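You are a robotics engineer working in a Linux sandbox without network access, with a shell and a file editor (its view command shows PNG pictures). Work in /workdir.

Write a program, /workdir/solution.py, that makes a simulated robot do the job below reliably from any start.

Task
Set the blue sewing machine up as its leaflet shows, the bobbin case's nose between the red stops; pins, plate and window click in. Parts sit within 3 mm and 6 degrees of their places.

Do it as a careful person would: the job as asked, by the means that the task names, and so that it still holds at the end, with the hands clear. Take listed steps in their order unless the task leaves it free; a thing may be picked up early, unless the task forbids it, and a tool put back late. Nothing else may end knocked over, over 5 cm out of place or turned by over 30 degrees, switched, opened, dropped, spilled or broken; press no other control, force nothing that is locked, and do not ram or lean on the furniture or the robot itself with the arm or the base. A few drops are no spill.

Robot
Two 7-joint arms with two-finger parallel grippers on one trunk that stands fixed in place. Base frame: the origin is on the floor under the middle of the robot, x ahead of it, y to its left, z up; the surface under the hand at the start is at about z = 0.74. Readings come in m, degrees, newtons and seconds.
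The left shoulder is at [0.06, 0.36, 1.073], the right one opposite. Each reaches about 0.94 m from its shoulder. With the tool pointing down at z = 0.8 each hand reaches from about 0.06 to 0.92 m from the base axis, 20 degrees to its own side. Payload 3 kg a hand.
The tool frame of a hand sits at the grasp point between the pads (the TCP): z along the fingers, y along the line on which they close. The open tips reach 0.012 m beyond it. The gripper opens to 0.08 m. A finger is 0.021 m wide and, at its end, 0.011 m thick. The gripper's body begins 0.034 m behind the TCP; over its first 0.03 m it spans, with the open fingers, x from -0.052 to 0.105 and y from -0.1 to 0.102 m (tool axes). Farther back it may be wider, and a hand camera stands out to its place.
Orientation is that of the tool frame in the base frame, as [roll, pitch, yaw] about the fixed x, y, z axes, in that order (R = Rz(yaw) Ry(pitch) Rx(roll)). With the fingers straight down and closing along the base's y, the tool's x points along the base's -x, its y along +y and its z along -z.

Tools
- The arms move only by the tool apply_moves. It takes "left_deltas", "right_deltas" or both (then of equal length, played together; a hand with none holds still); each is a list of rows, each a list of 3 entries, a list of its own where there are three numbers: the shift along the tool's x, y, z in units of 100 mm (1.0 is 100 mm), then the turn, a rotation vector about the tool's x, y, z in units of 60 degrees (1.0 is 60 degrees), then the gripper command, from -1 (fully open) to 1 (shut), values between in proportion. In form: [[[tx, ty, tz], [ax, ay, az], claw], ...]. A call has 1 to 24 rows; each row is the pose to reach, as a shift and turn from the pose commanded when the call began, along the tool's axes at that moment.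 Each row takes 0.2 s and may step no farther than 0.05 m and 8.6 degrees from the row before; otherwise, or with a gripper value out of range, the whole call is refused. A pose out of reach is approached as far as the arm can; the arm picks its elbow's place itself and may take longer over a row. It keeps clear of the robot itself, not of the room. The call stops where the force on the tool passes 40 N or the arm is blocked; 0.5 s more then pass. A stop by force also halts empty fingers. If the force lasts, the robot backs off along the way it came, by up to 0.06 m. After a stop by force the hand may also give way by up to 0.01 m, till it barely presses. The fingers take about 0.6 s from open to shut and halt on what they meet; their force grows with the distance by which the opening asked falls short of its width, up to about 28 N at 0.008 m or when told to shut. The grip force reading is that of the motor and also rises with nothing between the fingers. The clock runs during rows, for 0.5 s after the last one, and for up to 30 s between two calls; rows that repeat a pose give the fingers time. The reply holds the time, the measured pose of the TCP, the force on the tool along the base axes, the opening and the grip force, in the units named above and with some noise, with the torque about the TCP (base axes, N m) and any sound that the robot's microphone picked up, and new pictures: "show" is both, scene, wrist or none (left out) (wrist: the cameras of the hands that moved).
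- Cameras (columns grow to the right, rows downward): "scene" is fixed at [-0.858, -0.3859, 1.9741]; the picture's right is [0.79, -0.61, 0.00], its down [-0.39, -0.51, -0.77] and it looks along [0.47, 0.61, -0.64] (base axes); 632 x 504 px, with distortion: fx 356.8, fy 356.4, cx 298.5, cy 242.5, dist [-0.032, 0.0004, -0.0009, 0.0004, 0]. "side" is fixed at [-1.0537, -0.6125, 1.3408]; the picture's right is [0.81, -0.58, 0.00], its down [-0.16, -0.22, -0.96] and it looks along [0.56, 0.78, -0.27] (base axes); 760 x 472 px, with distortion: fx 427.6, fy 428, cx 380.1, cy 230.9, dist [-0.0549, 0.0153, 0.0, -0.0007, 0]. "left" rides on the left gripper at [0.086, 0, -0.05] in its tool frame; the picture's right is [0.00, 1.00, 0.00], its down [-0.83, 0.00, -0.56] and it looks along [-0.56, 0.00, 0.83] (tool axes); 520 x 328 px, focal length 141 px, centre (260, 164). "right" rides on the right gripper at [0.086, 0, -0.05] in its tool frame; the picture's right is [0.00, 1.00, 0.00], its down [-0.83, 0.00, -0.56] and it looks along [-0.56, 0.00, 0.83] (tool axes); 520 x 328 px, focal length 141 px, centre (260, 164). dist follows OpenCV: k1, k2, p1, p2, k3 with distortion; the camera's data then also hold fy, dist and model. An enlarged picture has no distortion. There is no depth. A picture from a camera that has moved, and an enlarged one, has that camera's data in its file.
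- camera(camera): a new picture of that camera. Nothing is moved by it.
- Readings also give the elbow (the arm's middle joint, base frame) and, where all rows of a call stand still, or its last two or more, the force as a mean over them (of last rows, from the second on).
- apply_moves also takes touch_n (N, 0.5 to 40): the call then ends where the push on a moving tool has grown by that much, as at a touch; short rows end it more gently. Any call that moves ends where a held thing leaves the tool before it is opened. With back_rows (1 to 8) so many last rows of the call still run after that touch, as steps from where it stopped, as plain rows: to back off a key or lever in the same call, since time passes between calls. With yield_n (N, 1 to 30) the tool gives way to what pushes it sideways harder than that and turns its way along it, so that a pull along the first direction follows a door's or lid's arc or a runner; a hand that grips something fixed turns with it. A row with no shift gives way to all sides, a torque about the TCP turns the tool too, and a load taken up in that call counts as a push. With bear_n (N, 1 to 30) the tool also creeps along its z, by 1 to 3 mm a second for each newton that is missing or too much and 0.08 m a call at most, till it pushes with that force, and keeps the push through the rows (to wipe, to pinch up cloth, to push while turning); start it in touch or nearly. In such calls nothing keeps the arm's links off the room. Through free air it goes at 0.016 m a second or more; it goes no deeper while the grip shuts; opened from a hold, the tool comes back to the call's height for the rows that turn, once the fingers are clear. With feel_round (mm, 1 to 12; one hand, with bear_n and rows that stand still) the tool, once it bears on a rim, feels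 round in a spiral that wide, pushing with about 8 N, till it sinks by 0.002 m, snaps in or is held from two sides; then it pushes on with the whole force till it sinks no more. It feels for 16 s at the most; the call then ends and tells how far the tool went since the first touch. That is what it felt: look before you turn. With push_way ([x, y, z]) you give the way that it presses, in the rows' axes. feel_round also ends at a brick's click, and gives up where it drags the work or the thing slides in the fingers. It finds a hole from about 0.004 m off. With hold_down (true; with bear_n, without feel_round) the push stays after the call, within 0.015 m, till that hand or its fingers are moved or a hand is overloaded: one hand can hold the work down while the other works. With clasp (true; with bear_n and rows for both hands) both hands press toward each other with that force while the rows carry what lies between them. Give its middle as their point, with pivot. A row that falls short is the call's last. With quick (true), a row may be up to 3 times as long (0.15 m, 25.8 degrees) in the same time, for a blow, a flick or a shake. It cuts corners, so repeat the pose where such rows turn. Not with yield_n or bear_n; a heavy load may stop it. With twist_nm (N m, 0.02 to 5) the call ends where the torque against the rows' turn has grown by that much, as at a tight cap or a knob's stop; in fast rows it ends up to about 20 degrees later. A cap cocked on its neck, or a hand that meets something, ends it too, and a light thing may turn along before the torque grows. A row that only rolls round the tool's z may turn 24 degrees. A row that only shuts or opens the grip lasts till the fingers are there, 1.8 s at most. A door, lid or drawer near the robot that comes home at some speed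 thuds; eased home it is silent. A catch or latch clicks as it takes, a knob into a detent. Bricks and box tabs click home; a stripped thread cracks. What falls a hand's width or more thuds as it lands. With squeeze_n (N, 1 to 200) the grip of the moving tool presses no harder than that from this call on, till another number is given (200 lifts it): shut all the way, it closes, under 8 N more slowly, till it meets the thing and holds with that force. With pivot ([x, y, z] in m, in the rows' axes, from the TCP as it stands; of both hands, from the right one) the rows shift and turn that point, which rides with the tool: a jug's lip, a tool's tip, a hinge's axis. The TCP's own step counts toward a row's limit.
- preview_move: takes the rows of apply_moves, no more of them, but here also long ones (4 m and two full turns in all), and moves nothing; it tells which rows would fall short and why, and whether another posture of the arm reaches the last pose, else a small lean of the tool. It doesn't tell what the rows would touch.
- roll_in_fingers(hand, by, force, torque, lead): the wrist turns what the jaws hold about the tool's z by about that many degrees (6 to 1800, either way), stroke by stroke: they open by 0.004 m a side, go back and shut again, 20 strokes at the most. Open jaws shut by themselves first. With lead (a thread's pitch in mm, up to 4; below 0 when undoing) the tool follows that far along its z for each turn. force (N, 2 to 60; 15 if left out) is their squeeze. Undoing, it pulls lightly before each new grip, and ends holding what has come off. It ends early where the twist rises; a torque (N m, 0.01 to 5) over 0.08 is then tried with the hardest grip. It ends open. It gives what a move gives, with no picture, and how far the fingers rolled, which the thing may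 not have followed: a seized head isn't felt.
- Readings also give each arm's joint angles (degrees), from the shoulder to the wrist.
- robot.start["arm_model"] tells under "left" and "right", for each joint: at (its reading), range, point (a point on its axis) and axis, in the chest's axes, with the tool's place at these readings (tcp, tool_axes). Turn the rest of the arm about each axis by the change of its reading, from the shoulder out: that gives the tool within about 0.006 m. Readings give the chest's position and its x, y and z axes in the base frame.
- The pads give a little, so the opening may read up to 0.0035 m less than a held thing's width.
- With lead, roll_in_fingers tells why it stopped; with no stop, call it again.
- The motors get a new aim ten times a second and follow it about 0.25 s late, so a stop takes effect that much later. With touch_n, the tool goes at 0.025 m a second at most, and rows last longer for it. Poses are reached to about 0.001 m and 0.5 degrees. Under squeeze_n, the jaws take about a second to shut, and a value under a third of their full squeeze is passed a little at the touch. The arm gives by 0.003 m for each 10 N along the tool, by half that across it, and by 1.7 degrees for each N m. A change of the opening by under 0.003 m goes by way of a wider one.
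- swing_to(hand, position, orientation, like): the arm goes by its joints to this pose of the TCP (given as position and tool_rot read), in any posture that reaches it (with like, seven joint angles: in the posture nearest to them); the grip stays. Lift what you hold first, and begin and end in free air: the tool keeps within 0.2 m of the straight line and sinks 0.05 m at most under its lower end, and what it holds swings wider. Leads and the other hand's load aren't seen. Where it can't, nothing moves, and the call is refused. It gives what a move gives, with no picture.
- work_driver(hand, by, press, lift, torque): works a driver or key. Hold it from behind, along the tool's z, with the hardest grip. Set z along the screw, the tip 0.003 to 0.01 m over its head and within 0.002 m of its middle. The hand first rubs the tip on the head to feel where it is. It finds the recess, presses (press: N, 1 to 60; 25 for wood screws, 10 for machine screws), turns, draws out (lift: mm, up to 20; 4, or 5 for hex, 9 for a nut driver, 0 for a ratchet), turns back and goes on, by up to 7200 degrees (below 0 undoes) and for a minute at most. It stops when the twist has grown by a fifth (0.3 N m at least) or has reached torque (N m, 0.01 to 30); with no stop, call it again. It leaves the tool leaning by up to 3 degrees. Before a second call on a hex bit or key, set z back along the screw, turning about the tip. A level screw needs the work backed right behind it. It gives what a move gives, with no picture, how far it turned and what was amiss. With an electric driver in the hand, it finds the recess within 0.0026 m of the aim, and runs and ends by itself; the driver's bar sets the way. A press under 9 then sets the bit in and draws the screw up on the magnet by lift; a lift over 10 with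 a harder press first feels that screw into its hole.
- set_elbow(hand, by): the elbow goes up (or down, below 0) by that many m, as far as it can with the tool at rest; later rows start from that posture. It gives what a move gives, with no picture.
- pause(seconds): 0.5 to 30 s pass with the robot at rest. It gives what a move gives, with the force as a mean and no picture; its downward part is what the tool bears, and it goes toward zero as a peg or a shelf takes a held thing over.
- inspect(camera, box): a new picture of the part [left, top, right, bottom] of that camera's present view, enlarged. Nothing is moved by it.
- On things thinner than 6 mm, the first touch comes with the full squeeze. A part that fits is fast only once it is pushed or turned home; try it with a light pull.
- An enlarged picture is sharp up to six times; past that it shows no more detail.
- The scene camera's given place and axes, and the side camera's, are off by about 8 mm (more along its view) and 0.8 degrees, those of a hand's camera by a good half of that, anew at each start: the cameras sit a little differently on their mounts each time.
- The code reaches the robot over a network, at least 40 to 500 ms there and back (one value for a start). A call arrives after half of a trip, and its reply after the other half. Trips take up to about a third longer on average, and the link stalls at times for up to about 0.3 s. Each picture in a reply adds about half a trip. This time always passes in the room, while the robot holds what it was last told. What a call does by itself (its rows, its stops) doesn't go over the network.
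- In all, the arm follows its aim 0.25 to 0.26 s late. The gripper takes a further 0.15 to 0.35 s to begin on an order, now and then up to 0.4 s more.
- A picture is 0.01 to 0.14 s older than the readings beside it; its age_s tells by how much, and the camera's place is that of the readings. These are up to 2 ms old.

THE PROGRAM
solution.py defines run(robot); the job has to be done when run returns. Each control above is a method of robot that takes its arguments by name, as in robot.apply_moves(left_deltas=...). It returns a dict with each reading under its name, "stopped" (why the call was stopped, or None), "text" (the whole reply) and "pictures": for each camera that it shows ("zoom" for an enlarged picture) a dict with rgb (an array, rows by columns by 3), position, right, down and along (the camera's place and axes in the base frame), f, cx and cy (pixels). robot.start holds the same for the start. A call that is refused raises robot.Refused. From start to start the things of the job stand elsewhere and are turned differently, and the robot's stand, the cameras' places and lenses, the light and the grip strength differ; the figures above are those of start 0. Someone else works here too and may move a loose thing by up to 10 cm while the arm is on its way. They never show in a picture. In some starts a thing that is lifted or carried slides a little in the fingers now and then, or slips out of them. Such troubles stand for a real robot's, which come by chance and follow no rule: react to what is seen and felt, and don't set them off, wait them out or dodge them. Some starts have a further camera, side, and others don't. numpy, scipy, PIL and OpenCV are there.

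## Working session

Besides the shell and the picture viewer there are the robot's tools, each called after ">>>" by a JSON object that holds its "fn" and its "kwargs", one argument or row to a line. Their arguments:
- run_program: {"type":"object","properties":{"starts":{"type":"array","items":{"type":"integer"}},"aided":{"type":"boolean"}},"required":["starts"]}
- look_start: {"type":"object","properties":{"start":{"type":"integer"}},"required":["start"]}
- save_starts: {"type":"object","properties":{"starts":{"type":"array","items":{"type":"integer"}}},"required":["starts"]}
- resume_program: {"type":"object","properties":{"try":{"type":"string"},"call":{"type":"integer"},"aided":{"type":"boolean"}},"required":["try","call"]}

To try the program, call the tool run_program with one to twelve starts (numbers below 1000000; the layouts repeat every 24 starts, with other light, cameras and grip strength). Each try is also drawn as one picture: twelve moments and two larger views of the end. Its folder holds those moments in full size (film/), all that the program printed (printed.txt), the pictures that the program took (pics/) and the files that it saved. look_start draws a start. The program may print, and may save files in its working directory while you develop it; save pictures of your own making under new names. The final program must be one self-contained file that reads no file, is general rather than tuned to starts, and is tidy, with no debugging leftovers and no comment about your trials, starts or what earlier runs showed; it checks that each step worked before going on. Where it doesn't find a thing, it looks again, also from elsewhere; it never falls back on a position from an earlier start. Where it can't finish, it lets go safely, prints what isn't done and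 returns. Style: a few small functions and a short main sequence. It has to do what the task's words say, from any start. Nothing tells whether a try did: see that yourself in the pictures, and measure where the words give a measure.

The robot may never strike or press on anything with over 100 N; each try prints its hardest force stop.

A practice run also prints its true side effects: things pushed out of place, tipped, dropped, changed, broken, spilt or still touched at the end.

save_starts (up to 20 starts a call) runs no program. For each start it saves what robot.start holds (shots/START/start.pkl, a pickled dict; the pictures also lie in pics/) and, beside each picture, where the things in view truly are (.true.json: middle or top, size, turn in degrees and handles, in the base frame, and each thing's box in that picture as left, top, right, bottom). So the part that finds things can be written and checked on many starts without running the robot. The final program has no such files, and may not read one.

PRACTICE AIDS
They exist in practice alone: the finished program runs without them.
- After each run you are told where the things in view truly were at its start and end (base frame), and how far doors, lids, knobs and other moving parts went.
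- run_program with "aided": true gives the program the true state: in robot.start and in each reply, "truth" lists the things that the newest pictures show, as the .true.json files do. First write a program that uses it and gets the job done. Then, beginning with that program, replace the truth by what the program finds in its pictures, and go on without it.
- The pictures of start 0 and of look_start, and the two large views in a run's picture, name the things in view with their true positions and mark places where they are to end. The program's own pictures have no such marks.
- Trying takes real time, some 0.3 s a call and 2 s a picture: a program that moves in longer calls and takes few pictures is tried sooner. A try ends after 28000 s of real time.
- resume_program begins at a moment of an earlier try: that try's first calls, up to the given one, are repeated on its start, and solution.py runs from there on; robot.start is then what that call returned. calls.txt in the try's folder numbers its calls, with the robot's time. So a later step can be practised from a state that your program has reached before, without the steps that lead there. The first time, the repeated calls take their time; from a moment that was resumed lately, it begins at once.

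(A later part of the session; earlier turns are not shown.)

```bash
cd /workdir; cat src/f_handle.py
```

```text
# ---------------------------------------------------------------- choosing a grip

def room(arm, hand, hold, thing, rise):
    """How well the arm can come down to that pose, with open fingers round the thing; under 0 if it can't."""
    reach = min(arm.spare_reach(hand), arm.spare_reach(raised(hand, rise)) + 3)
    gap = 12
    for up in (0, rise / 2, rise) if reach > 0 else ():
        gap = min(gap, arm.clearance(raised(hand, up), hold.width + 2 * hold.gap, [thing]))
        if gap < 0:
            return gap
    return gap * min(1, reach / 40)


def ways(arm, thing, pose, hold, rise=50):
    """The room for each usable way to hold the thing at that pose."""
    rooms = {way: room(arm, pose @ inv(hold.grip(*way)), hold, thing, rise) * (1 - hold.tilts.index(way[1]) / 20)
             for way in product(hold.yaws, hold.tilts, hold.offsets)}
    return {way: value for way, value in rooms.items() if value > 0}


def pairs(here, there, shape):
    """Ways to take a thing here and to leave it there with one grip, the roomiest first."""
    found = [(a, b) for a, b in product(here, there) if a[1:] == b[1:] and (a[0] - b[0]) % (shape.period or 1) == 0]
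    return sorted(found, key=lambda pair: 1 / here[pair[0]] + 1 / there[pair[1]])


def free_places(things, thing):
    """Poses in which the thing can stand on the table for a while, the handiest first."""
    others = [other for other in things if other is not thing and other.pose is not None]
    for x, y in sorted(product(range(-150, 100, 40), range(-30, 500, 40)), key=lambda p: norm(np.subtract(p, (-150, 130)))):
        pose = things[0].pose @ frame((x, y, 0))
        if min(other.distance(at(pose, thing.shape.points)).min() for other in others) > 20:
            yield pose


# ---------------------------------------------------------------- picking up

def middle(thing):
    return at(thing.pose, (0, 0, thing.shape.height / 2))


def measure(arm, thing, span=10, others=()):
    """The thing's pose from a close picture, if it is within span of its noted one."""
    shape = thing.shape
    view = arm.look(middle(thing), max(shape.radius, shape.height / 2) + span)
    for pose in search(view, shape, thing.pose, (span, span, 0), (-6, -3, 0, 3, 6) if shape.period else (0,), 1, 1, others):
        pose = refine([view], shape, pose, (3, 3, 0, 0, 0, 5 * bool(shape.period)), others)
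        print("  measure", thing.name, (pose - thing.pose)[:3, 3], round(heading(inv(thing.pose) @ pose), 1), round(agreement(view, shape, pose, others), 2))
        if agreement(view, shape, pose, others) > 0.5:
            return pose


def lookout(hand, thing):
    """A pose, turned like that hand, from which the camera sees all of the thing from above."""
    camera = hand @ CAMERA
    away = max(150, 2.8 * thing.shape.radius) + thing.shape.height / 2
    return moved(hand, middle(thing) - away * unit(camera[:3, 2] - (0, 0, 0.9)) - camera[:3, 3])


def close_on(arm, thing, hold, grip):
    arm.set_opening(0)
    print("  width", arm.width)
    if abs(arm.width + 1 - hold.width) > 4:
        arm.set_opening(hold.width + 2 * hold.gap)
        raise Trouble(f"the fingers missed the {thing.name}")
    arm.held, arm.grip = thing, inv(arm.pose) @ thing.pose
    arm.grip[1, 3] = grip[1, 3]


def grasp(arm, thing, hold, grip):
    """Measures the thing's place, comes down on it, closes the fingers and lifts it."""
    pose = measure(arm, thing)
    if pose is None:
        raise Trouble(f"the {thing.name} is not where it was")
    thing.pose = pose
    hand, clear = pose @ inv(grip), thing.shape.height - hold.height + 8
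    arm.reach(raised(hand, clear + 20))
    if measure(arm, thing, 3) is None:
        raise Trouble(f"the {thing.name} is not where it was")
    if arm.touch(hand, 4, 3) and (arm.pose - hand)[2, 3] > 2:
        raise Trouble(f"the fingers met something above the {thing.name}")
    arm.settle(hand, 0.7, 1)
    close_on(arm, thing, hold, grip)
    arm.go(raised(arm.pose, 40))


def pick(arm, thing, hold, there, least=0):
    """Takes the thing in a way that suits one of the ways there. Tells whether the arm could get at it."""
    here = {way: value for way, value in ways(arm, thing, thing.pose, hold).items() if value > least}
    best = {}
    for way, later in pairs(here, there, thing.shape):
        best.setdefault(way, later)
    for way, later in islice(best.items(), 4):
        hand = thing.pose @ inv(hold.grip(*way))
        arm.other.park()
        arm.opening = hold.width + 2 * hold.gap
        if any(arm.travel(pose, [hand]) for pose in (lookout(hand, thing), raised(hand, thing.shape.height + 50))):
            print(" ", arm.side, "way", way, round(here[way], 1), later, round(there[later], 1))
            thing.pose = thing.pose @ frame(yaw=way[0] - later[0])
            grasp(arm, thing, hold, hold.grip(*later))
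            return True
    return False


def fetch(arm, thing, hold, there):
    """Gets the thing into the arm's hand. If need be, either hand first sets it where the arm can grip it so."""
    if pick(arm, thing, hold, there, 3):
        return
    loose = hold if thing.shape is FELT else replace(hold, tilts=(0, 15, -15, 27, -27, 40, -40, 50, -50))
    helper = max(arm, arm.other, key=lambda a: max(ways(a, thing, thing.pose, loose).values(), default=0))
    places = (place for place in free_places(arm.things, thing)
              if any(max(rooms[way] for way, _ in found) > 3 for rooms in [ways(arm, thing, place, hold)]
                     if (found := pairs(rooms, there, thing.shape))))
    for place in islice(places, 4):
        if pick(helper, thing, loose, ways(helper, thing, place, loose)):
            put_down(helper, place)
            break
    if not pick(arm, thing, hold, there):
        raise Trouble(f"neither hand can get at the {thing.name}")


def hand_over(giver, hold, grip):
    """Passes the held thing to the other hand, in the air in front of the robot."""
    thing, taker = giver.held, giver.other
    meeting = tool((500, 0, giver.things[0].pose[2, 3] + 330), -90 * taker.sign, 45)
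    giver.reach(meeting @ grip @ inv(giver.grip))
    check_grip(giver)
    taker.opening = hold.width + 20
    hand = thing.pose @ inv(grip)
    taker.reach(hand @ frame((0, 0, -90)))
    taker.go(hand @ frame((0, 0, -25)))
    taker.touch(hand, 4, 3)
    taker.settle(hand, 0.7, 1)
    close_on(taker, thing, hold, grip)
    giver.held = None
    giver.set_opening(hold.width + 20)
    giver.go(giver.pose @ frame((0, 0, -90)))
    giver.park()


# ---------------------------------------------------------------- putting down

def check_grip(arm):
    """Looks at the thing in the fingers, and notes how it sits there if it has slid."""
    thing, shape, half = arm.held, arm.held.shape, arm.width / 2 + 0.5
    view = arm.look(middle(thing), max(24, shape.radius + 10, shape.height / 2 + 10))
    pads = [Thing("", Shape([box(-9, 9, half, half + 15, -34, 12), box(-9, 9, -half - 15, -half, -34, 12)]), arm.pose)]
    noted = agreement(view, shape, thing.pose, pads)
    best = best_fit(view, shape, thing.pose, arm.pose, pads)
    change = inv(thing.pose) @ best
    shift = norm(view.project(at(best, shape.points)) - view.project(at(thing.pose, shape.points)), axis=1).mean() / view.scale(middle(thing))
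    print("  held", round(arm.width, 1), "agree", round(noted, 2), round(agreement(view, shape, best, pads), 2), "shift", round(shift, 2), (best - thing.pose)[:3, 3], turn_vector(change))
    if shift > 0.5 and agreement(view, shape, best, pads) > noted + 0.05:
        thing.pose, arm.grip = best, inv(arm.pose) @ best


def best_fit(view, shape, pose, hand, others):
    """The pose that fits the view best, among those into which a thing can slide between the fingers of that hand."""
    pivot = hand @ frame((0, 0, 9))
    starts = [pose]
    for pitch in (0, -10, 10):
        turned = pivot @ frame(pitch=pitch) @ inv(pivot) @ pose
        starts += search(view, shape, turned, (6, 0, 6), step=0.75, count=1, others=others, axes=hand)
    fits = [refine([view], shape, start, (2, 0.3, 2, 0, 4, 0), others, axes=pivot) for start in starts]
    return max(fits, key=lambda fit: agreement(view, shape, fit, others) - 0.01 * norm((fit - pose)[:3, 3]))


def above(arm, seat):
    return (arm.held.pose - seat)[2, 3]


def lower(arm, seat, entry, leave):
    """Brings the held thing to entry above its seat, then down to leave; feels for the way in if it catches."""
    hand = seat @ inv(arm.grip)
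    arm.reach(raised(hand, entry + 18), [hand])
    check_grip(arm)
    hand = seat @ inv(arm.grip)
    arm.touch(raised(hand, entry), 3, 4)
    arm.settle(raised(hand, entry))
    for width in (3, 5, None):
        if not arm.touch(raised(arm.pose, max(leave - above(arm, seat), -8)), 3) and above(arm, seat) > leave + 1:
            arm.touch(raised(arm.pose, leave - above(arm, seat)), 4, 3)
        print("  lowered", (arm.pose - hand)[:3, 3])
        if above(arm, seat) < leave + 2.5:
            return
        if width:
            arm.feel_round(width, 8)
    raise Trouble(f"the {arm.held.name} does not go in")


def let_go(arm, pose, gap, rise=35):
    """Opens the fingers by gap a side and draws them up."""
    arm.set_opening(arm.width + 1 + 2 * gap)
    arm.held.pose, arm.held = pose, None
    arm.go(raised(arm.pose, rise), step=15)


def put_down(arm, place):
    shape = arm.held.shape
    arm.reach(raised(place @ inv(arm.grip), 25))
    check_grip(arm)
    hand = place @ inv(arm.grip)
    arm.touch(raised(hand, 4), 3, 4)
    arm.touch(raised(hand, -3), 2)
    print("  put down", (arm.pose - hand)[:3, 3])
    let_go(arm, place, 5, shape.height + 25)


def press(arm, point, force, opening=0, tilt=27):
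    """Presses on the point with the finger tips, rubbing if it stands proud. Gives how far it still does."""
    arm.opening = opening
    hand = tool(point, 0, tilt) @ frame((-10.5 * np.clip(tilt / 15, -1, 1), 0, -12))
    arm.reach(raised(hand, 28))
    arm.touch(raised(hand, 8), 3, 4)
    arm.touch(raised(hand, -6), force)
    print("  pressed", (arm.pose - hand)[:3, 3], arm.clicks)
    height = (arm.pose - hand)[2, 3]
    arm.go(raised(arm.pose, 30))
    return height
```

```bash
cd /workdir; cat src/g_steps.py src/h_main.py; cat devlog.py d1.py lg.sh ov.py build.sh
```

```text
# ---------------------------------------------------------------- the steps

CAMERA_UP = (-35, -27, -45)
INTO_WELL = {(0, 27, (0, 0)): 12}


def fit_hook(arm, hook, seat):
    fetch(arm, hook, Hold(42, 4.5, (27,), gap=4), INTO_WELL)
    lower(arm, seat, 18, 9.5)
    let_go(arm, seat, 1.5)
    press(arm, at(seat, (0, 0, 11)), 3, 14)


def fit_case(arm, case, seat):
    fetch(arm, case, Hold(30, 5.5, (27,), (0, 15, 30, 330, 345, 150, 165, 180, 195, 210), gap=4), INTO_WELL)
    lower(arm, seat, 11, 2)
    let_go(arm, seat, 2.5)
    press(arm, at(seat, (0, 0, 11.5)), 3, 8)


def fit_wound_bobbin(arm, bobbin, seat):
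    fetch(arm, bobbin, Hold(20.4, 5, (27,)), INTO_WELL)
    lower(arm, seat, 11, 3)
    let_go(arm, seat, 3)
    press(arm, at(seat, (0, 0, 11.7)), 3)


def fit_plate(arm, plate, seat):
    """One finger goes into the plate's hole, the other onto its short edge."""
    hold = Hold(25, 0.5, (27,), (0, 180), ((0, 28), (0, -28)), 4)
    fetch(arm, plate, hold, {(0, 27, offset): 12 for offset in hold.offsets})
    lower(arm, seat, 8, 4.5)
    let_go(arm, seat, 2)
    press(arm, at(seat, (-20, 0, 5)), 8)


def fit_window(arm, window, seat):
    fetch(arm, window, Hold(22, 3.5, (27,), (0, 180)), INTO_WELL)
    lower(arm, seat, 6, -1)
    let_go(arm, seat, 4)
    press(arm, at(seat, (0, 0, 10)), 8)


def fit_attachment(arm, attachment, seat):
    """It goes onto the pegs leaning forward, since the hand would else meet the machine's arm."""
    hold = Hold(42.3, 42.6, (0, 10), (90, 270), ((30, 0), (40, 0)))
    fetch(arm, attachment, hold, {(270, 10, (40, 0)): 12, (270, 0, (30, 0)): 12})
    lower(arm, seat @ frame((-1, 0, 0), 0, -10), 14, 3.5)
    let_go(arm, seat, 12, 25)
    press(arm, at(seat, (0, 0, 52)), 6)


def fit_pin(arm, pin, seat):
    """The other hand draws it out of the block by its top; this one takes it near its foot."""
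    top, low = Hold(6, 79, (40, 30), gap=8), Hold(6, 26, (60,), offsets=((5, 0),))
    there = ways(arm, pin, seat, low, 38)
    way = max(there, key=there.get)
    if not pick(arm.other, pin, top, {((way[0] + 180) % 360, tilt, (0, 0)): 12 for tilt in top.tilts}):
        raise Trouble(f"the {pin.name} is out of reach")
    hand_over(arm.other, low, low.grip(*way))
    lower(arm, seat, 21, 3)
    let_go(arm, seat, 6, 80)
    press(arm, at(seat, (0, 0, 94)), 10, tilt=10)


def slip_on(hold, entry, leave=0):
    """A step that slips a part onto a pin, whose top is entry above the part's seat."""
    def step(arm, part, seat):
        fetch(arm, part, hold, ways(arm, part, raised(seat, leave + 8), hold, entry + 13 - leave))
        lower(arm, seat, entry + 3, leave)
        let_go(arm, seat, 4, max(entry, part.shape.height) - hold.height - leave + 15)
        measure(arm, part, 4)
    return step


def plan(left, right):
    """The leaflet's steps: the part, how it is fitted, by which arm, and its seat in the machine's axes."""
    fit_felt = slip_on(Hold(46, 0.3, (0, -5, -10), gap=4), 76, 34)
    on_felt = MACHINE_TOP + 4
    return [("hook", fit_hook, left, (*WELL, WELL_FLOOR)),
            ("bobbin case", fit_case, left, (*WELL, WELL_FLOOR + 4)),
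            ("wound bobbin", fit_wound_bobbin, left, (*WELL, WELL_FLOOR + 6.8)),
            ("plate", fit_plate, left, (*WELL, LEDGE)),
            ("window", fit_window, left, (*WELL, LEDGE + 2.5)),
            ("attachment", fit_attachment, left, (*PEGS, BASE_TOP + 1.5)),
            ("right pin", fit_pin, right, (*RIGHT_HOLE, MACHINE_TOP - 18)),
            ("left pin", fit_pin, right, (*LEFT_HOLE, MACHINE_TOP - 18)),
            ("left felt", fit_felt, right, (*LEFT_HOLE, MACHINE_TOP)),
            ("right felt", fit_felt, right, (*RIGHT_HOLE, MACHINE_TOP)),
            ("spool", slip_on(Hold(27, 30, CAMERA_UP), 72), right, (*RIGHT_HOLE, on_felt)),
            ("cone", slip_on(Hold(28, 75, CAMERA_UP), 72), right, (*LEFT_HOLE, on_felt)),
            ("bare bobbin", slip_on(Hold(20.4, 2.4, CAMERA_UP), 16), right, (*WINDER, MACHINE_TOP + 2.3)),
            ("spool holder", slip_on(Hold(16, 3.9, CAMERA_UP), 15.5), right, (*RIGHT_HOLE, on_felt + 56.5))]


# ---------------------------------------------------------------- the main sequence

def set_aside(arm):
    """Sets the held thing down on a free place of the table."""
    for place, yaw in product(islice(free_places(arm.things, arm.held), 8), (0, 45, -45, 90, -90, 180)):
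        place = place @ frame(yaw=heading(arm.held.pose) + yaw)
        hand = place @ inv(arm.grip)
        if arm.clearance(hand) > 2 and arm.travel(raised(hand, 25), [hand]):
            return put_down(arm, place)
    raise Trouble(f"there is no place to set the {arm.held.name} down")


def withdraw(arm):
    """Empties the hand and parks it."""
    if arm.held and arm.width < 2:
        arm.held = None
    for _ in range(5):
        if arm.clearance(arm.pose) < 6 and arm.clearance(raised(arm.pose, 20)) >= arm.clearance(arm.pose) - 1:
            arm.touch(raised(arm.pose, 20), 8, 4)
    if arm.held:
        set_aside(arm)
    arm.park()


def carry_out(part, step, arm, seat):
    """Does one step, starting it afresh if something goes wrong."""
    for _ in range(4):
        try:
            if part.pose is None:
                raise Trouble(f"the {part.name} was not found")
            return step(arm, part, seat)
        except Trouble as trouble:
            print(f"Trying again: {trouble}.")
            withdraw(arm), withdraw(arm.other)
            find_again(arm, part)
    raise Trouble(f"the {part.name} could not be fitted")


def run(robot):
    things = []
    left, right = Arm(robot, "left", things), Arm(robot, "right", things)
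    left.other, right.other = right, left
    steps = plan(left, right)
    try:
        parts = find_parts(left, right)
        while steps:
            name, step, arm, seat = steps[0]
            carry_out(parts[name], step, arm, parts["machine"].pose @ frame(seat))
            steps.pop(0)
    except Trouble as trouble:
        print(f"Stopped: {trouble}. Not fitted: {', '.join(name for name, *_ in steps)}.")
    for arm in left, right:
        try:
            withdraw(arm)
        except Trouble as trouble:
            print(f"The {arm.side} hand stays where it is: {trouble}.")
import pickle as _pk, time as _time, builtins as _bi, traceback as _tb
np.set_printoptions(suppress=True, linewidth=170, precision=2)
_log = open('log.txt', 'w')
def print(*a):
    a = [round(float(x), 2) if isinstance(x, (float, np.floating)) else x for x in a]
    _bi.print(*a, file=_log, flush=True)
    if str(a[0]).startswith(('Trying', 'Stopped', 'The ')): _bi.print(*a)
class Spy:
    "logs every picture with its readings"
    def __init__(s, r, n=0): s.r, s.n, s.start, s.Refused, s.last = r, n, r.start, r.Refused, r.start
    def __getattr__(s, name):
        def call(**kw):
            rep = getattr(s.r, name)(**kw); s.n += 1
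            if 'left_position' in rep: s.last = rep
            for k, p in rep.get('pictures', {}).items():
                arm = ARMS.get(kw.get('camera', k))
                extra = dict(mount=arm.mount, things={t.name: t.pose for t in arm.things}, held=arm.held and arm.held.name) if arm else {}
                _pk.dump(dict(p, cam=kw.get('camera', k), rep={a: b for a, b in s.last.items() if a != 'pictures'}, truth=rep.get('truth'), **extra), open(f'p{s.n:04d}.pkl', 'wb'))
                print(f'   [{s.n}] pic')
            note = ' / '.join(l for l in rep['text'].split('\n') if not l.startswith(('clock', 'left_', 'right_', 'chest', 'left joints', 'right joints', 'truth', 'stops so far')))
            if name not in ('inspect', 'camera') and note and not (name == 'preview_move' and 'short' not in note): print(f'   [{s.n}] ' + note.replace('the force on the tool changed by as much as was asked', 'touch').split('; the commanded')[0][:200])
            return rep
        return call
ARMS = {}
_init = Arm.__init__
def _new(self, robot, side, things): _init(self, robot, side, things); ARMS[side] = self
Arm.__init__ = _new
def dump(name):
    left, right = ARMS['left'], ARMS['right']; robot = left.robot
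    left.robot = right.robot = None
    _pk.dump((left, right, robot.n), open(f"ck_{name.replace(' ', '')}.pkl", "wb"))
    left.robot = right.robot = robot
    print(f"== {name}: call {robot.n}, clock {robot.last['clock']:.0f}, cpu {_time.process_time():.0f}")
def restore(path, robot):
    left, right, n = _pk.load(open(path, "rb"))
    robot = Spy(robot, n)
    for arm in left, right: arm.robot = robot; arm.note(robot.start); ARMS[arm.side] = arm
    return left, right, {t.name: t for t in left.things}
import sys as _sys, types as _types
_m = _sys.modules.setdefault('sol', _types.ModuleType('sol'))
for _c in (Arm, Thing, Shape, Hold): _c.__module__ = 'sol'; setattr(_m, _c.__name__, _c)
SHAPES = {k: v for k, v in globals().items() if isinstance(v, Shape)}
Shape.__reduce__ = lambda s: (_shape, ([k for k, v in SHAPES.items() if v is s][0],))
def _shape(k): return SHAPES[k]
_shape.__module__ = 'sol'; _m._shape = _shape
_carry_out, _run = carry_out, run
def carry_out(part, *a):
    dump(part.name); _carry_out(part, *a)
def run(robot):
    _run(Spy(robot)); dump('end')
def resume(robot, run, name, last=None):
    left, right, T = restore(f"/workdir/runs/{run}/ck_{name.replace(' ', '')}.pkl", robot)
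    steps = plan(left, right); names = [s[0] for s in steps]
    try:
        for name, step, arm, seat in steps[names.index(name):names.index(last) + 1 if last else None]:
            carry_out(T[name], step, arm, T['machine'].pose @ frame(seat))
    except Trouble as trouble: print('Stopped:', trouble)
    withdraw(left); withdraw(right); dump('end')
#!/bin/bash
# lg.sh run from [to] : part of a log without the noise
awk -v a="== $2" -v b="== ${3:-zzzz}" 'index($0,a)==1{p=1} index($0,b)==1{p=0} p' runs/$1/log.txt | grep -v -E "^ +\[[0-9]+\] (stopped in row [0-9]+ \([a-z]+ hand\): touch)$" | awk '/^ +\[[0-9]+\] pic$/{printf "%s", $1; next} {print}' | cut -c1-${W:-170}
"ov.py run:n:thing ... : crops with the noted pose (green) and, for held things, the best fit (magenta)"
import sys
from dbg import *
import main
SH=dict(PARTS,**{'left pin':PIN,'right pin':PIN})
def load(run,n): return dict(pickle.load(open(glob.glob(f'runs/{run}')[0]+f'/p{int(n):04d}.pkl','rb')),n=int(n))
def pads_of(p):
    half=1000*p['rep'][p['cam']+'_gripper_width']/2+.5
    return [Thing("", Shape([box(-9, 9, half, half + 15, -34, 12), box(-9, 9, -half - 15, -half, -34, 12)]), tcp(p))]
def paint(v,items,label,scale=1.0):
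    im=np.clip(v.rgb*min(2,150/np.percentile(v.rgb,90)),0,255).astype(np.uint8)[...,::-1]
    im=cv2.resize(im,None,fx=scale,fy=scale,interpolation=cv2.INTER_CUBIC)
    for (shape,pose,oth),c in zip(items,((0,255,0),(255,0,255),(0,255,255))):
        for u,w in (v.project(at(pose,outline(v,shape,pose,oth)[:,:3]))+.5)*scale-.5:
            if abs(u)<1e4 and abs(w)<1e4: cv2.circle(im,(int(u*16),int(w*16)),12,c,-1,cv2.LINE_AA,4)
    im=im[::-1,::-1]; h,w=im.shape[:2]; im=im[:,int(w*.13):int(w*.87)].copy(); cv2.putText(im,label,(3,14),0,.5,(0,255,255),1); return im
if __name__=='__main__':
    ims=[]
    for a in sys.argv[1:]:
        run,n,*name=a.split(':'); p=load(run.replace('_','_start'),n); v=V(p,p['mount']); name=(name or [p['held']])[0]; items=[]
        if name:
            name=[k for k in SH if k.startswith(name) or k.endswith(name)][0]; sh,pose=SH[name],p['things'][name]
            if pose is None: pass
            elif p['held']==name: o=pads_of(p); items=[(sh,pose,o),(sh,best_fit(v,sh,pose,tcp(p),o),o)]
            else: items=[(sh,pose,())]
        ims.append(cv2.resize(paint(v,items,a),(385,328)))
    tile(ims,min(4,len(ims)))
#!/bin/bash
cd /workdir; cat src/*.py > main.py; cat main.py ${@} > solution.py; python3 -m py_compile solution.py
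```

```bash
cd /workdir; ls runs | tail -12; ls runs/031_start0 | head -60; ./lg.sh 031_start0 hook | head -90; head -40 runs/031_start0/log.txt; cat dbg.py sim.py
```

```text
023_start0
024_start0
025_start0
026_start0
027_start0
028_start0
029_start0
030_start0
031_start0
031_start2
031_start3
031_start5
calls.txt
ck_bobbincase.pkl
ck_end.pkl
ck_hook.pkl
ck_plate.pkl
ck_window.pkl
ck_woundbobbin.pkl
film
film.png
log.txt
p0002.pkl
p0007.pkl
p0010.pkl
p0013.pkl
p0016.pkl
p0019.pkl
p0022.pkl
p0027.pkl
p0030.pkl
p0033.pkl
p0036.pkl
p0039.pkl
p0042.pkl
p0045.pkl
p0048.pkl
p0051.pkl
p0054.pkl
p0057.pkl
p0060.pkl
p0063.pkl
p0069.pkl
p0081.pkl
p0084.pkl
p0091.pkl
p0107.pkl
p0110.pkl
p0116.pkl
p0132.pkl
p0135.pkl
p0142.pkl
p0158.pkl
p0161.pkl
p0167.pkl
p0174.pkl
p0177.pkl
p0184.pkl
p0196.pkl
p0201.pkl
p0204.pkl
p0207.pkl
p0210.pkl
p0215.pkl
p0218.pkl
p0221.pkl
p0224.pkl
p0229.pkl
p0232.pkl
p0235.pkl
p0238.pkl
p0243.pkl
== hook: call 57, clock 53, cpu 61
  left way (0, 27, (0, 0)) 12.0 (0, 27, (0, 0)) 12
[60]  measure hook [0.31 0.41 0.  ] 0.0 0.9
[63]  measure hook [-0.83 -0.13  0.  ] 0.0 0.74
  width 41.1
[69]  held 41.1 agree 0.34 0.45 shift 0.27 [ 0.71  0.18 -0.32] [ 0.    0.47 -0.  ]
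  lowered [ 0.26  0.36 10.2 ]
  pressed [ 0.01 -0.7  -0.3 ] 0
== bobbin case: call 78, clock 112, cpu 65
  left way (0, 27, (0, 0)) 12.0 (0, 27, (0, 0)) 12
[81]  measure bobbin case [ 1.94 -2.28  0.  ] -3.7 0.91
[84]  measure bobbin case [0.1  0.51 0.  ] 0.1 0.96
  width 29.0
[91]  held 29.0 agree 0.65 0.67 shift 0.35 [ 1.87  0.11 -0.63] [0.   0.69 0.  ]
  lowered [-0.37  0.7   2.7 ]
  pressed [ 0.21  0.3  -0.4 ] 0
== wound bobbin: call 104, clock 158, cpu 69
  left way (30, 27, (0, 0)) 12.0 (0, 27, (0, 0)) 12
[107]  measure wound bobbin [-0.21  0.63  0.  ] 0.0 0.98
[110]  measure wound bobbin [-0.2  -0.27  0.  ] 0.0 0.94
  width 19.1
[116]  held 19.1 agree 0.3 0.69 shift 2.26 [ 3.04 -0.   -3.17] [ 0.   11.08 -0.  ]
  lowered [-0.05  0.18  8.03]
   [121] the left tool went since the first touch: [0.0041, 0.0021, -0.0044]
  lowered [4.45 2.08 2.33]
  pressed [0.01 0.1  0.1 ] 0
== plate: call 129, clock 211, cpu 73
  left way (0, 27, (0, 28)) 5.5 (0, 27, (0, 28)) 12
[132]  measure plate [0.37 1.09 0.  ] -0.1 0.97
[135]  measure plate [-0.75 -0.55  0.  ] 0.1 0.79
  width 26.2
[142]  held 26.2 agree 0.62 0.66 shift 0.62 [ 0.54  0.38 -0.31] [ 0.   -0.02 -0.  ]
  lowered [ 0.45 -0.55  5.2 ]
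   [154] heard: snap / stopped in row 13 (left hand): touch
  pressed [-0.29 -0.85  0.8 ] 1
== window: call 155, clock 255, cpu 77
  left way (180, 15, (0, 0)) 2.7 (0, 15, (0, 0)) 11.4
[158]  measure window [0.35 0.48 0.  ] 1.9 0.83
[161]  measure window [-0.64 -0.3   0.  ] 1.2 0.74
  width 21.1
[167]  held 21.1 agree 0.63 0.67 shift 1.07 [1.08 0.15 0.2 ] [-0.04 -8.74  0.01]
  put down [-0.33 -0.03 -0.  ]
  left way (0, 27, (0, 0)) 12.0 (0, 27, (0, 0)) 12
[174]  measure window [-0.58 -0.06  0.  ] 0.2 0.89
[177]  measure window [-0.34  0.16  0.  ] 2.2 0.76
  width 20.9
[184]  held 20.9 agree 0.44 0.55 shift 0.97 [ 0.66  0.15 -0.85] [ 0.01 -5.1   0.02]
  lowered [-0.49  0.06  0.97]
Trying again: the left hand has no clear way to [644. -95. 862.].
[196]spot window 0.6
[201][204][207][210]spot window 0.6
Trying again: the window was not found.
[215][218][221][224]spot window 0.6
Trying again: the window was not found.
[229][232][235][238]spot window 0.6
Trying again: the window was not found.
[243][246][249][252]spot window 0.6
Stopped: the window could not be fitted. Not fitted: window, attachment, right pin, left pin, left felt, right felt, spool, cone, bare bobbin, spool holder.
== end: call 254, clock 392, cpu 110
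   [2] pic
   [7] pic
   [10] pic
   [13] pic
   [16] pic
   [19] pic
   [22] pic
right 6 [-0.76  0.45 -2.44  0.38 -0.21  0.36] [ 658.24 -199.94  739.84] -0.13 0.09
   [27] pic
   [30] pic
   [33] pic
   [36] pic
spot felt 1.06
   [39] pic
   [42] pic
   [45] pic
   [48] pic
   [51] pic
   [54] pic
   [57] pic
left 7 [ 1.22  3.16  0.5   0.28 -0.19  0.26] [689.93 179.98 752.43] 3.14 0.12
spot left felt 1.06
spot right felt 1.04
spot plate 1.1
spot cone 0.91
spot attachment 0.95
spot pin block 0.82
spot bobbin case 0.8
spot spool 0.93
spot window 0.89
spot wound bobbin 0.96
spot hook 0.96
spot bare bobbin 0.84
spot spool holder 0.92
== hook: call 57, clock 53, cpu 61
  left way (0, 27, (0, 0)) 12.0 (0, 27, (0, 0)) 12
   [60] pic
  measure hook [0.31 0.41 0.  ] 0.0 0.9
   [63] pic
  measure hook [-0.83 -0.13  0.  ] 0.0 0.74
"dev helpers"
import pickle,cv2,numpy as np
from main import *
def metre_mount(f):
    m=np.load(f); return np.r_[m[:3]*1000,np.degrees(m[3:])]
def draw(view,items,scale=2,flip=True,label=None):
    im=np.clip(view.rgb,0,255).astype(np.uint8)[...,::-1]
    im=cv2.resize(im,None,fx=scale,fy=scale,interpolation=cv2.INTER_CUBIC)
    for shape,pose in items:
        e=outline(view,shape,pose)
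        for u,v in (view.project(at(pose,e[:,:3]))+.5)*scale-.5:
            if abs(u)<1e4 and abs(v)<1e4: cv2.circle(im,(int(u*16),int(v*16)),12,(0,255,0),-1,cv2.LINE_AA,4)
    if flip: im=im[::-1,::-1].copy()
    if label: cv2.putText(im,label,(3,14),0,.5,(0,255,255),1)
    return im
def tile(ims,cols,out='v/a.png'):
    ims=list(ims)
    while len(ims)%cols: ims.append(ims[0]*0)
    cv2.imwrite(out,np.vstack([np.hstack(ims[i:i+cols]) for i in range(0,len(ims),cols)]))
def load_pic(run,n):
    import json,glob
    f=glob.glob(f'{run}/pics/{n:03d}_*.json')[0]
    d=json.load(open(f)); d['rgb']=cv2.imread(f[:-5]+'.png')[...,::-1]
    return d
import glob
np.set_printoptions(suppress=True,linewidth=170,precision=2)
LAY=pickle.load(open('/workdir/layouts.pkl','rb'))
def pics(run):
    return [dict(pickle.load(open(f,'rb')),n=int(f[-8:-4])) for f in sorted(glob.glob(run+'/p[0-9]*.pkl'))]
def tcp(p):
    k=p['cam']; r,pp,y=p['rep'][k+'_tool_rot']; return frame(1000*np.array(p['rep'][k+'_position']),y,pp,r)
def V(p,m=np.zeros(6)): return View(p,tcp(p),m)
def state(name):
    import sys,types,main
    m=sys.modules.setdefault('sol',types.ModuleType('sol'))
    for c in ('Arm','Thing','Shape','Hold'): setattr(m,c,getattr(main,c))
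    m._shape=lambda k:getattr(main,k)
    return pickle.load(open(f'/workdir/ck/{name}.pkl','rb'))
"offline layouts for the planner"
from dbg import *
import main
S0=pickle.load(open('/workdir/shots/0/start.pkl','rb'))
class Fake: start=S0
NM={'rotary hook':('hook',HOOK),'bobbin case':('case',CASE),'wound bobbin':('wound',WOUND_BOBBIN),'bare bobbin':('bare',BARE_BOBBIN),'flat-bed attachment':('attachment',ATTACHMENT),'sewing cone':('cone',CONE),'thread spool':('spool',SPOOL),'spool holder':('holder',HOLDER),'hook plate':('plate',PLATE),'spool pin':('pin',PIN),'spool felt':('felt',FELT),'bobbin window':('window',WINDOW)}
def world(k):
    m,th=LAY[k]; M=frame((*np.array(m)*1000,740))
    things=[Thing('machine',MACHINE,M),Thing('leaflet',LEAFLET,M)]; T={t.name:t for t in things}
    for t in th:
        n,s=NM[t['name']]
        if n in T: n+='2'
        c=np.array(t['centre'][:2])*1000; P=frame((*c,t['foot_top_z'][0]*1000),t['yaw']+90)
        if s is CASE: P=P@frame((-5.5,0,0)) 
        T[n]=Thing(n,s,P); things.append(T[n])
    p=T['plate'].pose
    T['tray']=Thing('tray',TRAY,frame(p[:3,3]-(0,0,13)-90*p[:3,1]*np.sign(p[1,1]),heading(p))); things.append(T['tray'])
    a=T['pin'].pose
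    T['block']=Thing('block',PIN_BLOCK,a@frame((0,-27.5,-6)) if 'pin2' not in T else frame((a[:3,3]+T['pin2'].pose[:3,3])/2-(0,0,6),heading(a))); things.append(T['block'])
    return Arm(Fake,'left',things),Arm(Fake,'right',things),T
```

```bash
cd /workdir; cat t17.py t7.py t13.py; ls shots | head -40; ls shots/0 shots/0/pics; cat shots/0/pics/*left*.true.json | head -c 2500
```

```text
from ov import *
ims=[]
for run,n,name,z in (('031_start5',121,'bobbin case',738.9),('031_start2',85,'bobbin case',739.8),('031_start5',219,'window',738.9),('031_start3',169,'window',752.3)):
    p=load(run,n); v=V(p,p['mount']); sh=SH[name]; pose=p['things'][name].copy(); pose[2,3]=z
    pose=refine([v],sh,pose,(3,3,0,0,0,5)); 
    # rectify on the top plane
    for h in ([11.5] if sh is CASE else [10]):
        g=np.mgrid[30:-22:-1/12,22:-22:-1/12]; pts=at(pose,np.stack([g[0],g[1],g[0]*0+h],-1).reshape(-1,3)); px=v.project(pts).reshape(*g[0].shape,2).astype(np.float32)
        im=cv2.remap(np.clip(p['rgb']*(170/np.percentile(v.rgb,90)),0,255).astype(np.uint8)[...,::-1].copy(),px[...,0],px[...,1],cv2.INTER_CUBIC)
        for e in sh.edges:
            for x,y,zz in e[:,:3]:
                if abs(zz-h)<.5: cv2.circle(im,(int((22-y)*12),int((30-x)*12)),1,(0,255,0),-1)
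        ims.append(cv2.resize(im,None,fx=.72,fy=.72,interpolation=cv2.INTER_AREA))
tile(ims,4)
from dbg import *
import sys,time
from multiprocessing import Pool
KINDS=[('spool felt',FELT),('spool felt',FELT),('hook plate',PLATE),('sewing cone',CONE),('flat-bed attachment',ATTACHMENT),('block',PIN_BLOCK),('bobbin case',CASE),('thread spool',SPOOL),('bobbin window',WINDOW),('wound bobbin',WOUND_BOBBIN),('rotary hook',HOOK),('bare bobbin',BARE_BOBBIN),('spool holder',HOLDER)]
MO=pickle.load(open('mounts010.pkl','rb'))
def one(s):
    M=frame((*LAY[s][0]*1000,740)); things=[Thing('',MACHINE,M),Thing('',LEAFLET,M)]
    vs=[V(p,MO[s]) for p in pics(f'runs/010_start{s}') if p['cam']=='left'][:4]
    sights=[(v,at(M,(x,y,0))) for v,(x,y) in zip(vs,((-75, 230), (95, 230), (95, 490), (-75, 490)))]
    truth=list(LAY[s][1])
    truth.append(dict(name='block',centre=np.mean([t['centre'] for t in truth if t['name']=='spool pin'],0)))
    out=[]; t0=time.time()
    for name,shape in KINDS:
        t=Thing(name,shape); things.append(t); t.pose=spot(sights,t,things,160)
        tr=np.array([t_['centre'][:2] for t_ in truth if t_['name']==name])*1000
        out.append(f"{t.score:.2f}@{norm(tr-t.pose[:2,3],axis=1).min():<4.1f}z{t.pose[2,3]-740:<2.0f}" if t.pose is not None else '    --      ')
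    return out+[f'{time.time()-t0:.0f}s']
with Pool(2) as P: R=P.map(one,(1,3,4,5,6,7,8,9))
for i,(n,_) in enumerate(KINDS+[('t',0)]): print(n[-8:].ljust(9),' '.join(r[i] for r in R))
from dbg import *
L,R,T=state('s0_barebobbin'); P={p['n']:p for p in pics('runs/030_start0')}
L0,R0,T0=state('s0_rightfelt')
mt={'left':L.mount,'right':R.mount}
def fitshape(make,x0,groups):
    x=np.array(x0,float); 
    G=[([V(P[n],mt[P[n]['cam']]) for n in ns],pose) for ns,pose in groups]
    for it in range(4):
        sh=make(x)
        G=[(vs,refine(vs,sh,pose,(3,3,0,0,0,0))) for vs,pose in G]
        ties=[]
        for vs,pose in G:
            for v in vs:
                def alledges(sh,v=v,pose=pose):
                    import main
                    old=main.unhidden; main.unhidden=lambda p,e,t: np.ones(len(p),bool)
                    e=outline(v,sh,pose); main.unhidden=old; return e
                e=alledges(sh); vis=unhidden(at(pose,e[:,:3]),v.eye,[Thing('',sh,pose)])
                px,nn,f=v.edges_near(at(pose,e[:,:3]),e[:,3:]@pose[:3,:3].T,1.0 if it<2 else .6)
                ties.append((v,pose,alledges,px,nn,f&vis))
        def res(y):
            s=make(y); return np.concatenate([(((v.project(at(pose,ae(s)[:,:3]))-px)*nn).sum(1)/v.scale(pose[:3,3]))[f] for v,pose,ae,px,nn,f in ties]+[.1*(y-x0)])
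        x=least_squares(res,x,loss='cauchy',f_scale=.2).x
    print(x,np.median(abs(res(x))),[round(agreement(v,make(x),p),2) for vs,p in G for v in vs],[p[:2,3] for _,p in G])
st=frame((510.7,-69.6,740.2))
fitshape(lambda p:Shape(SPOOL.solids,[ring(p[0],p[1]),ring(p[2],p[1],count=20),ring(p[0],p[3]),ring(p[0],p[4])],[],[(p[5],5,p[5],50)]),[14.55,56.4,3.38,53.3,0,13.5],[((51,54),T0['spool'].pose),((71,74),st)])
fitshape(lambda p:Shape(CONE.solids,[ring(p[0],p[1]),ring(p[2],p[1]),ring(p[3],p[4])],[],[(p[5],8,p[6],80)]),[12.5,95.4,8.3,20,0,19,14.5],[((96,99),T0['cone'].pose),((115,118),frame((508.2,-69.2,740.2)))])
for x0 in ([16.6,3,7.6,13,3.8],[17,2.6,8,12.6,3.3]):
  fitshape(lambda p:Shape(HOLDER.solids,[ring(p[0],p[1]),ring(p[2],p[3],count=24),ring(p[4],13,count=12)],[],[]),x0,[((166,169),T0['spool holder'].pose)])
0
1
10
11
12
13
14
15
16
17
18
19
2
20
21
22
23
3
4
5
6
7
8
9
shots/0:
pics
start.pkl

shots/0/pics:
000_left.json
000_left.png
000_left.true.json
000_right.json
000_right.png
000_right.true.json
000_scene.json
000_scene.png
000_scene.true.json
000_side.json
000_side.png
000_side.true.json
{"time_s": 0.0, "things": [{"name": "rotary hook", "centre": [0.564, 0.068, 0.746], "size": [0.042, 0.042, 0.011], "yaw": -2.0, "tilt": 0, "foot_top_z": [0.74, 0.751], "box": [151, 113, 172, 131]}, {"name": "bobbin case", "centre": [0.568, 0.171, 0.746], "size": [0.03, 0.041, 0.012], "yaw": 163.0, "tilt": 0, "foot_top_z": [0.74, 0.752], "box": [194, 117, 212, 130]}, {"name": "wound bobbin", "centre": [0.561, 0.228, 0.746], "size": [0.02, 0.02, 0.012], "yaw": -105.0, "tilt": 0, "foot_top_z": [0.74, 0.752], "box": [221, 116, 231, 125]}, {"name": "bare bobbin", "centre": [0.564, 0.324, 0.746], "size": [0.02, 0.02, 0.012], "yaw": -115.0, "tilt": 0, "foot_top_z": [0.74, 0.752],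 "box": [261, 117, 269, 126]}, {"name": "flat-bed attachment", "centre": [0.812, 0.263, 0.766], "size": [0.156, 0.042, 0.052], "yaw": 92.0, "tilt": 0, "foot_top_z": [0.74, 0.792], "box": [220, 187, 270, 209]}, {"name": "spool felt", "centre": [0.69, 0.18, 0.755], "size": [0.046, 0.046, 0.004], "yaw": -90.0, "tilt": 0, "foot_top_z": [0.753, 0.757], "box": [207, 159, 223, 172]}, {"name": "spool felt", "centre": [0.69, 0.11, 0.755], "size": [0.046, 0.046, 0.004], "yaw": -90.0, "tilt": 0, "foot_top_z": [0.753, 0.757], "box": [183, 159, 200, 172]}, {"name": "sewing cone", "centre": [0.804, 0.398, 0.788], "size": [0.04, 0.038, 0.095], "yaw": 13.0, "tilt": 0, "foot_top_z": [0.74, 0.835], "box": [280, 186, 295, 216]}, {"name": "thread spool", "centre": [0.712, 0.015, 0.768], "size": [0.029, 0.029, 0.056], "yaw": 77.0, "tilt": 0, "foot_top_z": [0.74, 0.796], "box": [148, 165, 170, 185]}, {"name": "spool holder", "centre": [0.63, 0.004, 0.746], "size": [0.034, 0.034, 0.013], "yaw": -112.0, "tilt": 0, "foot_top_z": [0.74, 0.753], "box": [142, 140, 156, 151]}, {"name": "hook plate", "centre": [0.69, 0.315, 0.755], "size": [0.082, 0.053, 0.005], "yaw": -90.0, "tilt": 0, "foot_top_z": [0.753, 0.758], "box": [247, 157, 276, 173]}, {"name": "bobbin window", "centre": [0.69, 0.235, 0.758], "size": [0.034, 0.034, 0.01], "yaw": -90.0, "tilt": 0, "foot_top_z": [0.753, 0.763], "box": [228, 160, 240, 170]}, {"name": "spool pin", "centre": [0.837, 0.102, 0.793], "size": [0.009, 0.009, 0.094], "yaw": -86.0, "tilt": 0, "foot_top_z": [0.746, 0.84]}, {"name": "spool pin", "centre": [0.84, 0.047, 0.793], "size": [0.009, 0.009, 0.094], "yaw": -86.0, "tilt": 0, "foot_top_z": [0.746, 0.84]}, {"name": "blue sewing machine stitch dial", "centre": [0.665, -0.312, 0.875], "moves": "turns", "axis": [1.0, 0.0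, 0.0], "pivot":
```

```bash
cd /workdir; for s in 0 2 3 5; do echo "-- $s"; grep -E "^(right|left) [0-9]|pressed|put down" runs/031_start$s/log.txt | cut -c1-110; done; grep -o '"yaw": [-0-9.]*' shots/0/pics/000_left.true.json | head -3; cat runs/031_start3/calls.txt | sed -n 165,185p | cut -c1-200
```

```text
-- 0
right 6 [-0.76  0.45 -2.44  0.38 -0.21  0.36] [ 658.24 -199.94  739.84] -0.13 0.09
left 7 [ 1.22  3.16  0.5   0.28 -0.19  0.26] [689.93 179.98 752.43] 3.14 0.12
  pressed [ 0.01 -0.7  -0.3 ] 0
  pressed [ 0.21  0.3  -0.4 ] 0
  pressed [0.01 0.1  0.1 ] 0
  pressed [-0.29 -0.85  0.8 ] 1
  put down [-0.33 -0.03 -0.  ]
-- 2
right 5 [ 4.92 -1.06  0.94 -0.02  0.22  0.18] [ 657.79 -200.44  741.46] 0.06 0.08
left 7 [ 0.13  0.33 -3.77  0.3   0.21  0.64] [695.63 126.55 752.94] -0.16 0.12
  pressed [-0.5   0.86 -1.92] 0
  pressed [-0.6  -0.54 -1.82] 0
  pressed [-0.5   0.06 -0.02] 0
  pressed [-0.1  -0.92 -0.52] 0
  put down [ 0.1  -0.66 -0.34]
-- 3
right 5 [-3.72 -1.95  6.66  0.24 -0.03 -0.06] [ 657.72 -150.13  740.54] 0.03 0.07
left 8 [-0.28 -7.14 -0.22 -0.29 -0.06  0.37] [681.82 254.16 752.45] -0.33 0.17
  pressed [-0.87 -0.96 -1.1 ] 0
  pressed [ 0.23 -0.96 -1.1 ] 0
  pressed [ 1.23 -0.66 -0.6 ] 0
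  pressed [-0.77  0.05  0.2 ] 1
-- 5
right 5 [-1.34  0.32 -4.51 -0.06 -0.23  0.38] [ 708.08 -250.23  741.39] 0.14 0.1
left 8 [ 0.85 -0.62 -6.62 -0.15  0.17 -0.37] [733.86 173.97 752.1 ] 0.41 0.18
  pressed [-0.53 -0.83 -1.75] 0
  put down [ 0.72  0.03 -0.1 ]
  pressed [-0.23  0.17  0.05] 0
  pressed [-0.03 -1.13  0.25] 0
  pressed [ 0.07  0.32 -1.05] 0
  put down [ 0.04 -0.28  0.11]
"yaw": -2.0
"yaw": 163.0
"yaw": -105.0
165 287.6 s apply_moves
166 288.3 s preview_move
167 293.8 s apply_moves
168 296.0 s apply_moves
169 296.2 s inspect
170 296.7 s preview_move
171 298.1 s apply_moves
172 298.3 s inspect
173 301.6 s apply_moves
174 304.1 s apply_moves
175 305.5 s apply_moves
176 306.8 s apply_moves
177 308.0 s preview_move
178 313.1 s apply_moves
179 315.0 s apply_moves
180 315.4 s preview_move
181 318.9 s apply_moves
182 319.2 s preview_move
183 322.1 s apply_moves
184 322.2 s inspect
185 324.6 s preview_move
```

```bash
cd /workdir; ./lg.sh 031_start3 window | head -30; ./lg.sh 031_start5 "bobbin case" | head -70
```

```text
== window: call 165, clock 288, cpu 75
  left way (180, 27, (0, 0)) 3.9 (0, 27, (0, 0)) 12
[169]  measure window [1.53 0.42 0.  ] -6.6 0.76
[172]  measure window [0.55 0.16 0.  ] 5.4 0.71
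  width 20.8
   [178] stopped in row 23 (left hand): the held thing left the tool
Trying again: the window slipped out of the fingers.
[184]spot window 0.69
  left way (180, 0, (0, 0)) 12.0 (0, 0, (0, 0)) 12.0
[187]  measure window [3.77 6.39 0.  ] -8.2 0.52
[190]  measure window [-1.48  4.02  0.  ] -2.9 0.29
Trying again: the window is not where it was.
[195]spot window 0.75
  left way (180, 0, (0, 0)) 12.0 (0, 0, (0, 0)) 12.0
[198]  measure window [4.59 2.98 0.  ] 0.7 0.52
[201]  measure window [-2.87  3.26  0.  ] 8.0 0.16
Trying again: the window is not where it was.
[206]spot window 0.75
  left way (180, 0, (0, 0)) 12.0 (0, 0, (0, 0)) 12.0
[209]  measure window [3.79 2.66 0.  ] -9.8 0.54
[212]  measure window [-1.65  2.63  0.  ] 3.5 0.12
Trying again: the window is not where it was.
[217]spot window 0.71
Stopped: the window could not be fitted. Not fitted: window, attachment, right pin, left pin, left felt, right felt, spool, cone, bare bobbin, spool holder.
== end: call 219, clock 371, cpu 89
== bobbin case: call 83, clock 144, cpu 64
  left way (330, 0, (0, 0)) 12.0 (330, 0, (0, 0)) 12.0
[86]  measure bobbin case [1.31 2.38 0.  ] 1.4 0.86
[89]  measure bobbin case [-0.2   0.15  0.  ] 0.3 0.86
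  width 29.1
[96]  held 29.1 agree 0.56 0.79 shift 0.45 [ 1.71 -0.82 -1.76] [-0.02 -0.03  0.  ]
  put down [ 0.72  0.03 -0.1 ]
  left way (0, 27, (0, 0)) 12.0 (0, 27, (0, 0)) 12
[103]  measure bobbin case [-0.86 -1.5   0.  ] -0.1 0.86
[106]  measure bobbin case [-1.88 -0.07  0.  ] 3.4 0.62
  width 0.0
Trying again: the fingers missed the bobbin case.
[116]spot bobbin case 0.84
  left way (0, 27, (0, 0)) 10.6 (0, 27, (0, 0)) 12
[121]  measure bobbin case [-1.42  0.52  0.  ] 0.0 0.74
[124]  measure bobbin case [-2.65  0.46  0.  ] -5.9 0.56
  width 28.2
[131]  held 28.2 agree 0.28 0.52 shift 0.54 [ 2.32  0.03 -1.01] [ 0.   -0.74  0.  ]
  lowered [-0.01 -0.09  1.45]
  pressed [-0.23  0.17  0.05] 0
== wound bobbin: call 145, clock 268, cpu 82
  left way (60, 27, (0, 0)) 9.4 (0, 27, (0, 0)) 12
[148]  measure wound bobbin [-0.26 -1.08  0.  ] 0.0 0.99
[151]  measure wound bobbin [-0.62 -1.09  0.  ] 0.0 0.95
  width 18.4
[158]  held 18.3 agree 0.06 0.55 shift 2.67 [ 4.04 -1.04 -3.5 ] [-0.02  6.87 -0.03]
  lowered [0.3  0.07 6.39]
   [165] the left tool went since the first touch: [0.0047, 0.0011, -0.0051] / stopped in row 3 (left hand): it sank and bears again, or is held from two sides
  lowered [5.1  0.97 1.89]
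  pressed [-0.03 -1.13  0.25] 0
== plate: call 173, clock 331, cpu 86
  left way (180, 27, (0, 28)) 5.5 (0, 27, (0, 28)) 12
[176]  measure plate [0.06 0.59 0.  ] 0.3 0.95
[179]  measure plate [-1.13  1.42  0.  ] -0.2 0.61
  width 22.3
[186]  held 22.3 agree 0.23 0.64 shift 0.95 [-1.17  0.03 -0.64] [-0.    0.69 -0.  ]
  lowered [ 0.43 -0.22  4.66]
  pressed [ 0.07  0.32 -1.05] 0
== window: call 199, clock 380, cpu 88
  left way (180, 15, (0, 0)) 2.5 (0, 15, (0, 0)) 11.4
[202]  measure window [0.01 0.76 0.  ] 2.8 0.72
[205]  measure window [-1.44 -0.28  0.  ] 11.1 0.73
  width 20.8
[212]  held 20.8 agree 0.46 0.71 shift 0.37 [ 1.23  0.03 -0.86] [ 0.01 -1.67 -0.01]
  put down [ 0.04 -0.28  0.11]
  left way (0, 27, (0, 0)) 12.0 (0, 27, (0, 0)) 12
[219]  measure window [ 0.16 -0.36  0.  ] -5.5 0.74
[222]  measure window [-2.21  0.44  0.  ] 12.6 0.47
Trying again: the window is not where it was.
[228]spot window 0.6
[233][236][239][242]spot window 0.6
Trying again: the window was not found.
[247][250][253][256]spot window 0.6
Trying again: the window was not found.
[261][264][267][270]spot window 0.6
Trying again: the window was not found.
[275][278][281][284]spot window 0.6
Stopped: the window could not be fitted. Not fitted: window, attachment, right pin, left pin, left felt, right felt, spool, cone, bare bobbin, spool holder.
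== end: call 286, clock 534, cpu 127
```

```bash
cd /workdir; ls t*.py; cat t16.py 2>/dev/null | head -40; cat t15.py | head -40; ls runs | grep 010
```

```text
t1.py
t10.py
t11.py
t12.py
t13.py
t14.py
t15.py
t16.py
t17.py
t2.py
t3.py
t4.py
t5.py
t6.py
t7.py
t8.py
t9.py
tab.py
exec(open('t15.py').read().split('for s,M,a,F,b in D:')[0])
RUNS=dict([(s,'031') for s in (0,2,3,5)]+[(s,'010') for s in (1,4,6,7,8,9)])
def Qof(p):
    Q=np.eye(4); Q[:3,:3]=Rotation.from_matrix(np.c_[p['right'],p['down'],p['along']]).as_matrix(); Q[:3,3]=1000*np.array(p['position']); return Q
for s,M,a,F,b in D:
    P=pics(f'runs/{RUNS[s]}_start{s}')
    H=np.vstack([ring(22.98,3.8),ring(22.98,1.0),ring(3.72,3.8,count=24)]); HH=np.vstack([ring(4.79,240,*LEFT_HOLE),ring(4.79,240,*RIGHT_HOLE)])
    out=f'{s}'
    for T,E,P0,c in ((b,H,F,'left'),(a,HH,M,'right')):
        g=lambda x:res(T,E,moved(P0,x[6:9],(0,0,x[9])),x[:6])
        x,e=solve(g,10); out+=f' | {c} rd {x[6:9]} {e:.3f}'
        ds=[]
        for t in T:
            p=min((p for p in P if p['cam']==c),key=lambda p:norm(tcp(p)-t[0].hand)); h=Qof(p)@inv(CAMERA); ds.append((Qof(p)-tcp(p)@CAMERA)[:3,3]); t[0].hand=h
        x,e=solve(g,10); out+=f' cam {x[6:9]} {e:.3f} sd {np.std(ds,0).mean():.2f}'
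    print(out)
print(repr(P[3]['right']),P[3]['position'])
from dbg import *
D=pickle.load(open('t14.pkl','rb'))
def res(T,edges,pose,m):
    out=[]
    for v,px,nn,f,sc in T:
        v.remount(m); out.append((((v.project(at(pose,edges[:,:3]))-px)*nn).sum(1)/v.scale(at(pose,edges[:,:3]).mean(0)))[f])
    return np.concatenate(out+[m/(8,8,8,1,1,1)*.1])
def solve(f,n):
    x=np.zeros(n)
    for sc in (2,.2): x=least_squares(f,x,loss='cauchy',f_scale=sc).x
    return x,np.median(abs(f(x)))
for s,M,a,F,b in D:
    H=lambda dr:np.vstack([ring(4.77+dr,240,*LEFT_HOLE),ring(4.77+dr,240,*RIGHT_HOLE)])
    x,e=solve(lambda x:res(a,H(x[10]),moved(M,x[6:9],(0,0,x[9])),x[:6]),11)
    y,e2=solve(lambda x:res(a,H(0),moved(M,(*x[6:8],0),(0,0,x[8])),x[:6]),9)
    print(s,'R free',x,round(e,3),'| z fixed',y,round(e2,3))
for s,M,a,F,b in D:
    H=lambda p:np.vstack([ring(22.95+p[0],3.8),ring(22.95+p[0],0.2+p[1]),ring(3.62+p[2],3.8,count=24)])
    x,e=solve(lambda x:res(b,H(x[9:]),moved(F,x[6:9]),x[:6]),12)
    y,e2=solve(lambda x:res(b,H((0,0,0)),moved(F,(*x[6:8],0)),x[:6]),8)
    print(s,'L free',x,round(e,3),'| z fixed',y,round(e2,3))
010_start1
010_start3
010_start4
010_start5
010_start6
010_start7
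010_start8
010_start9
```

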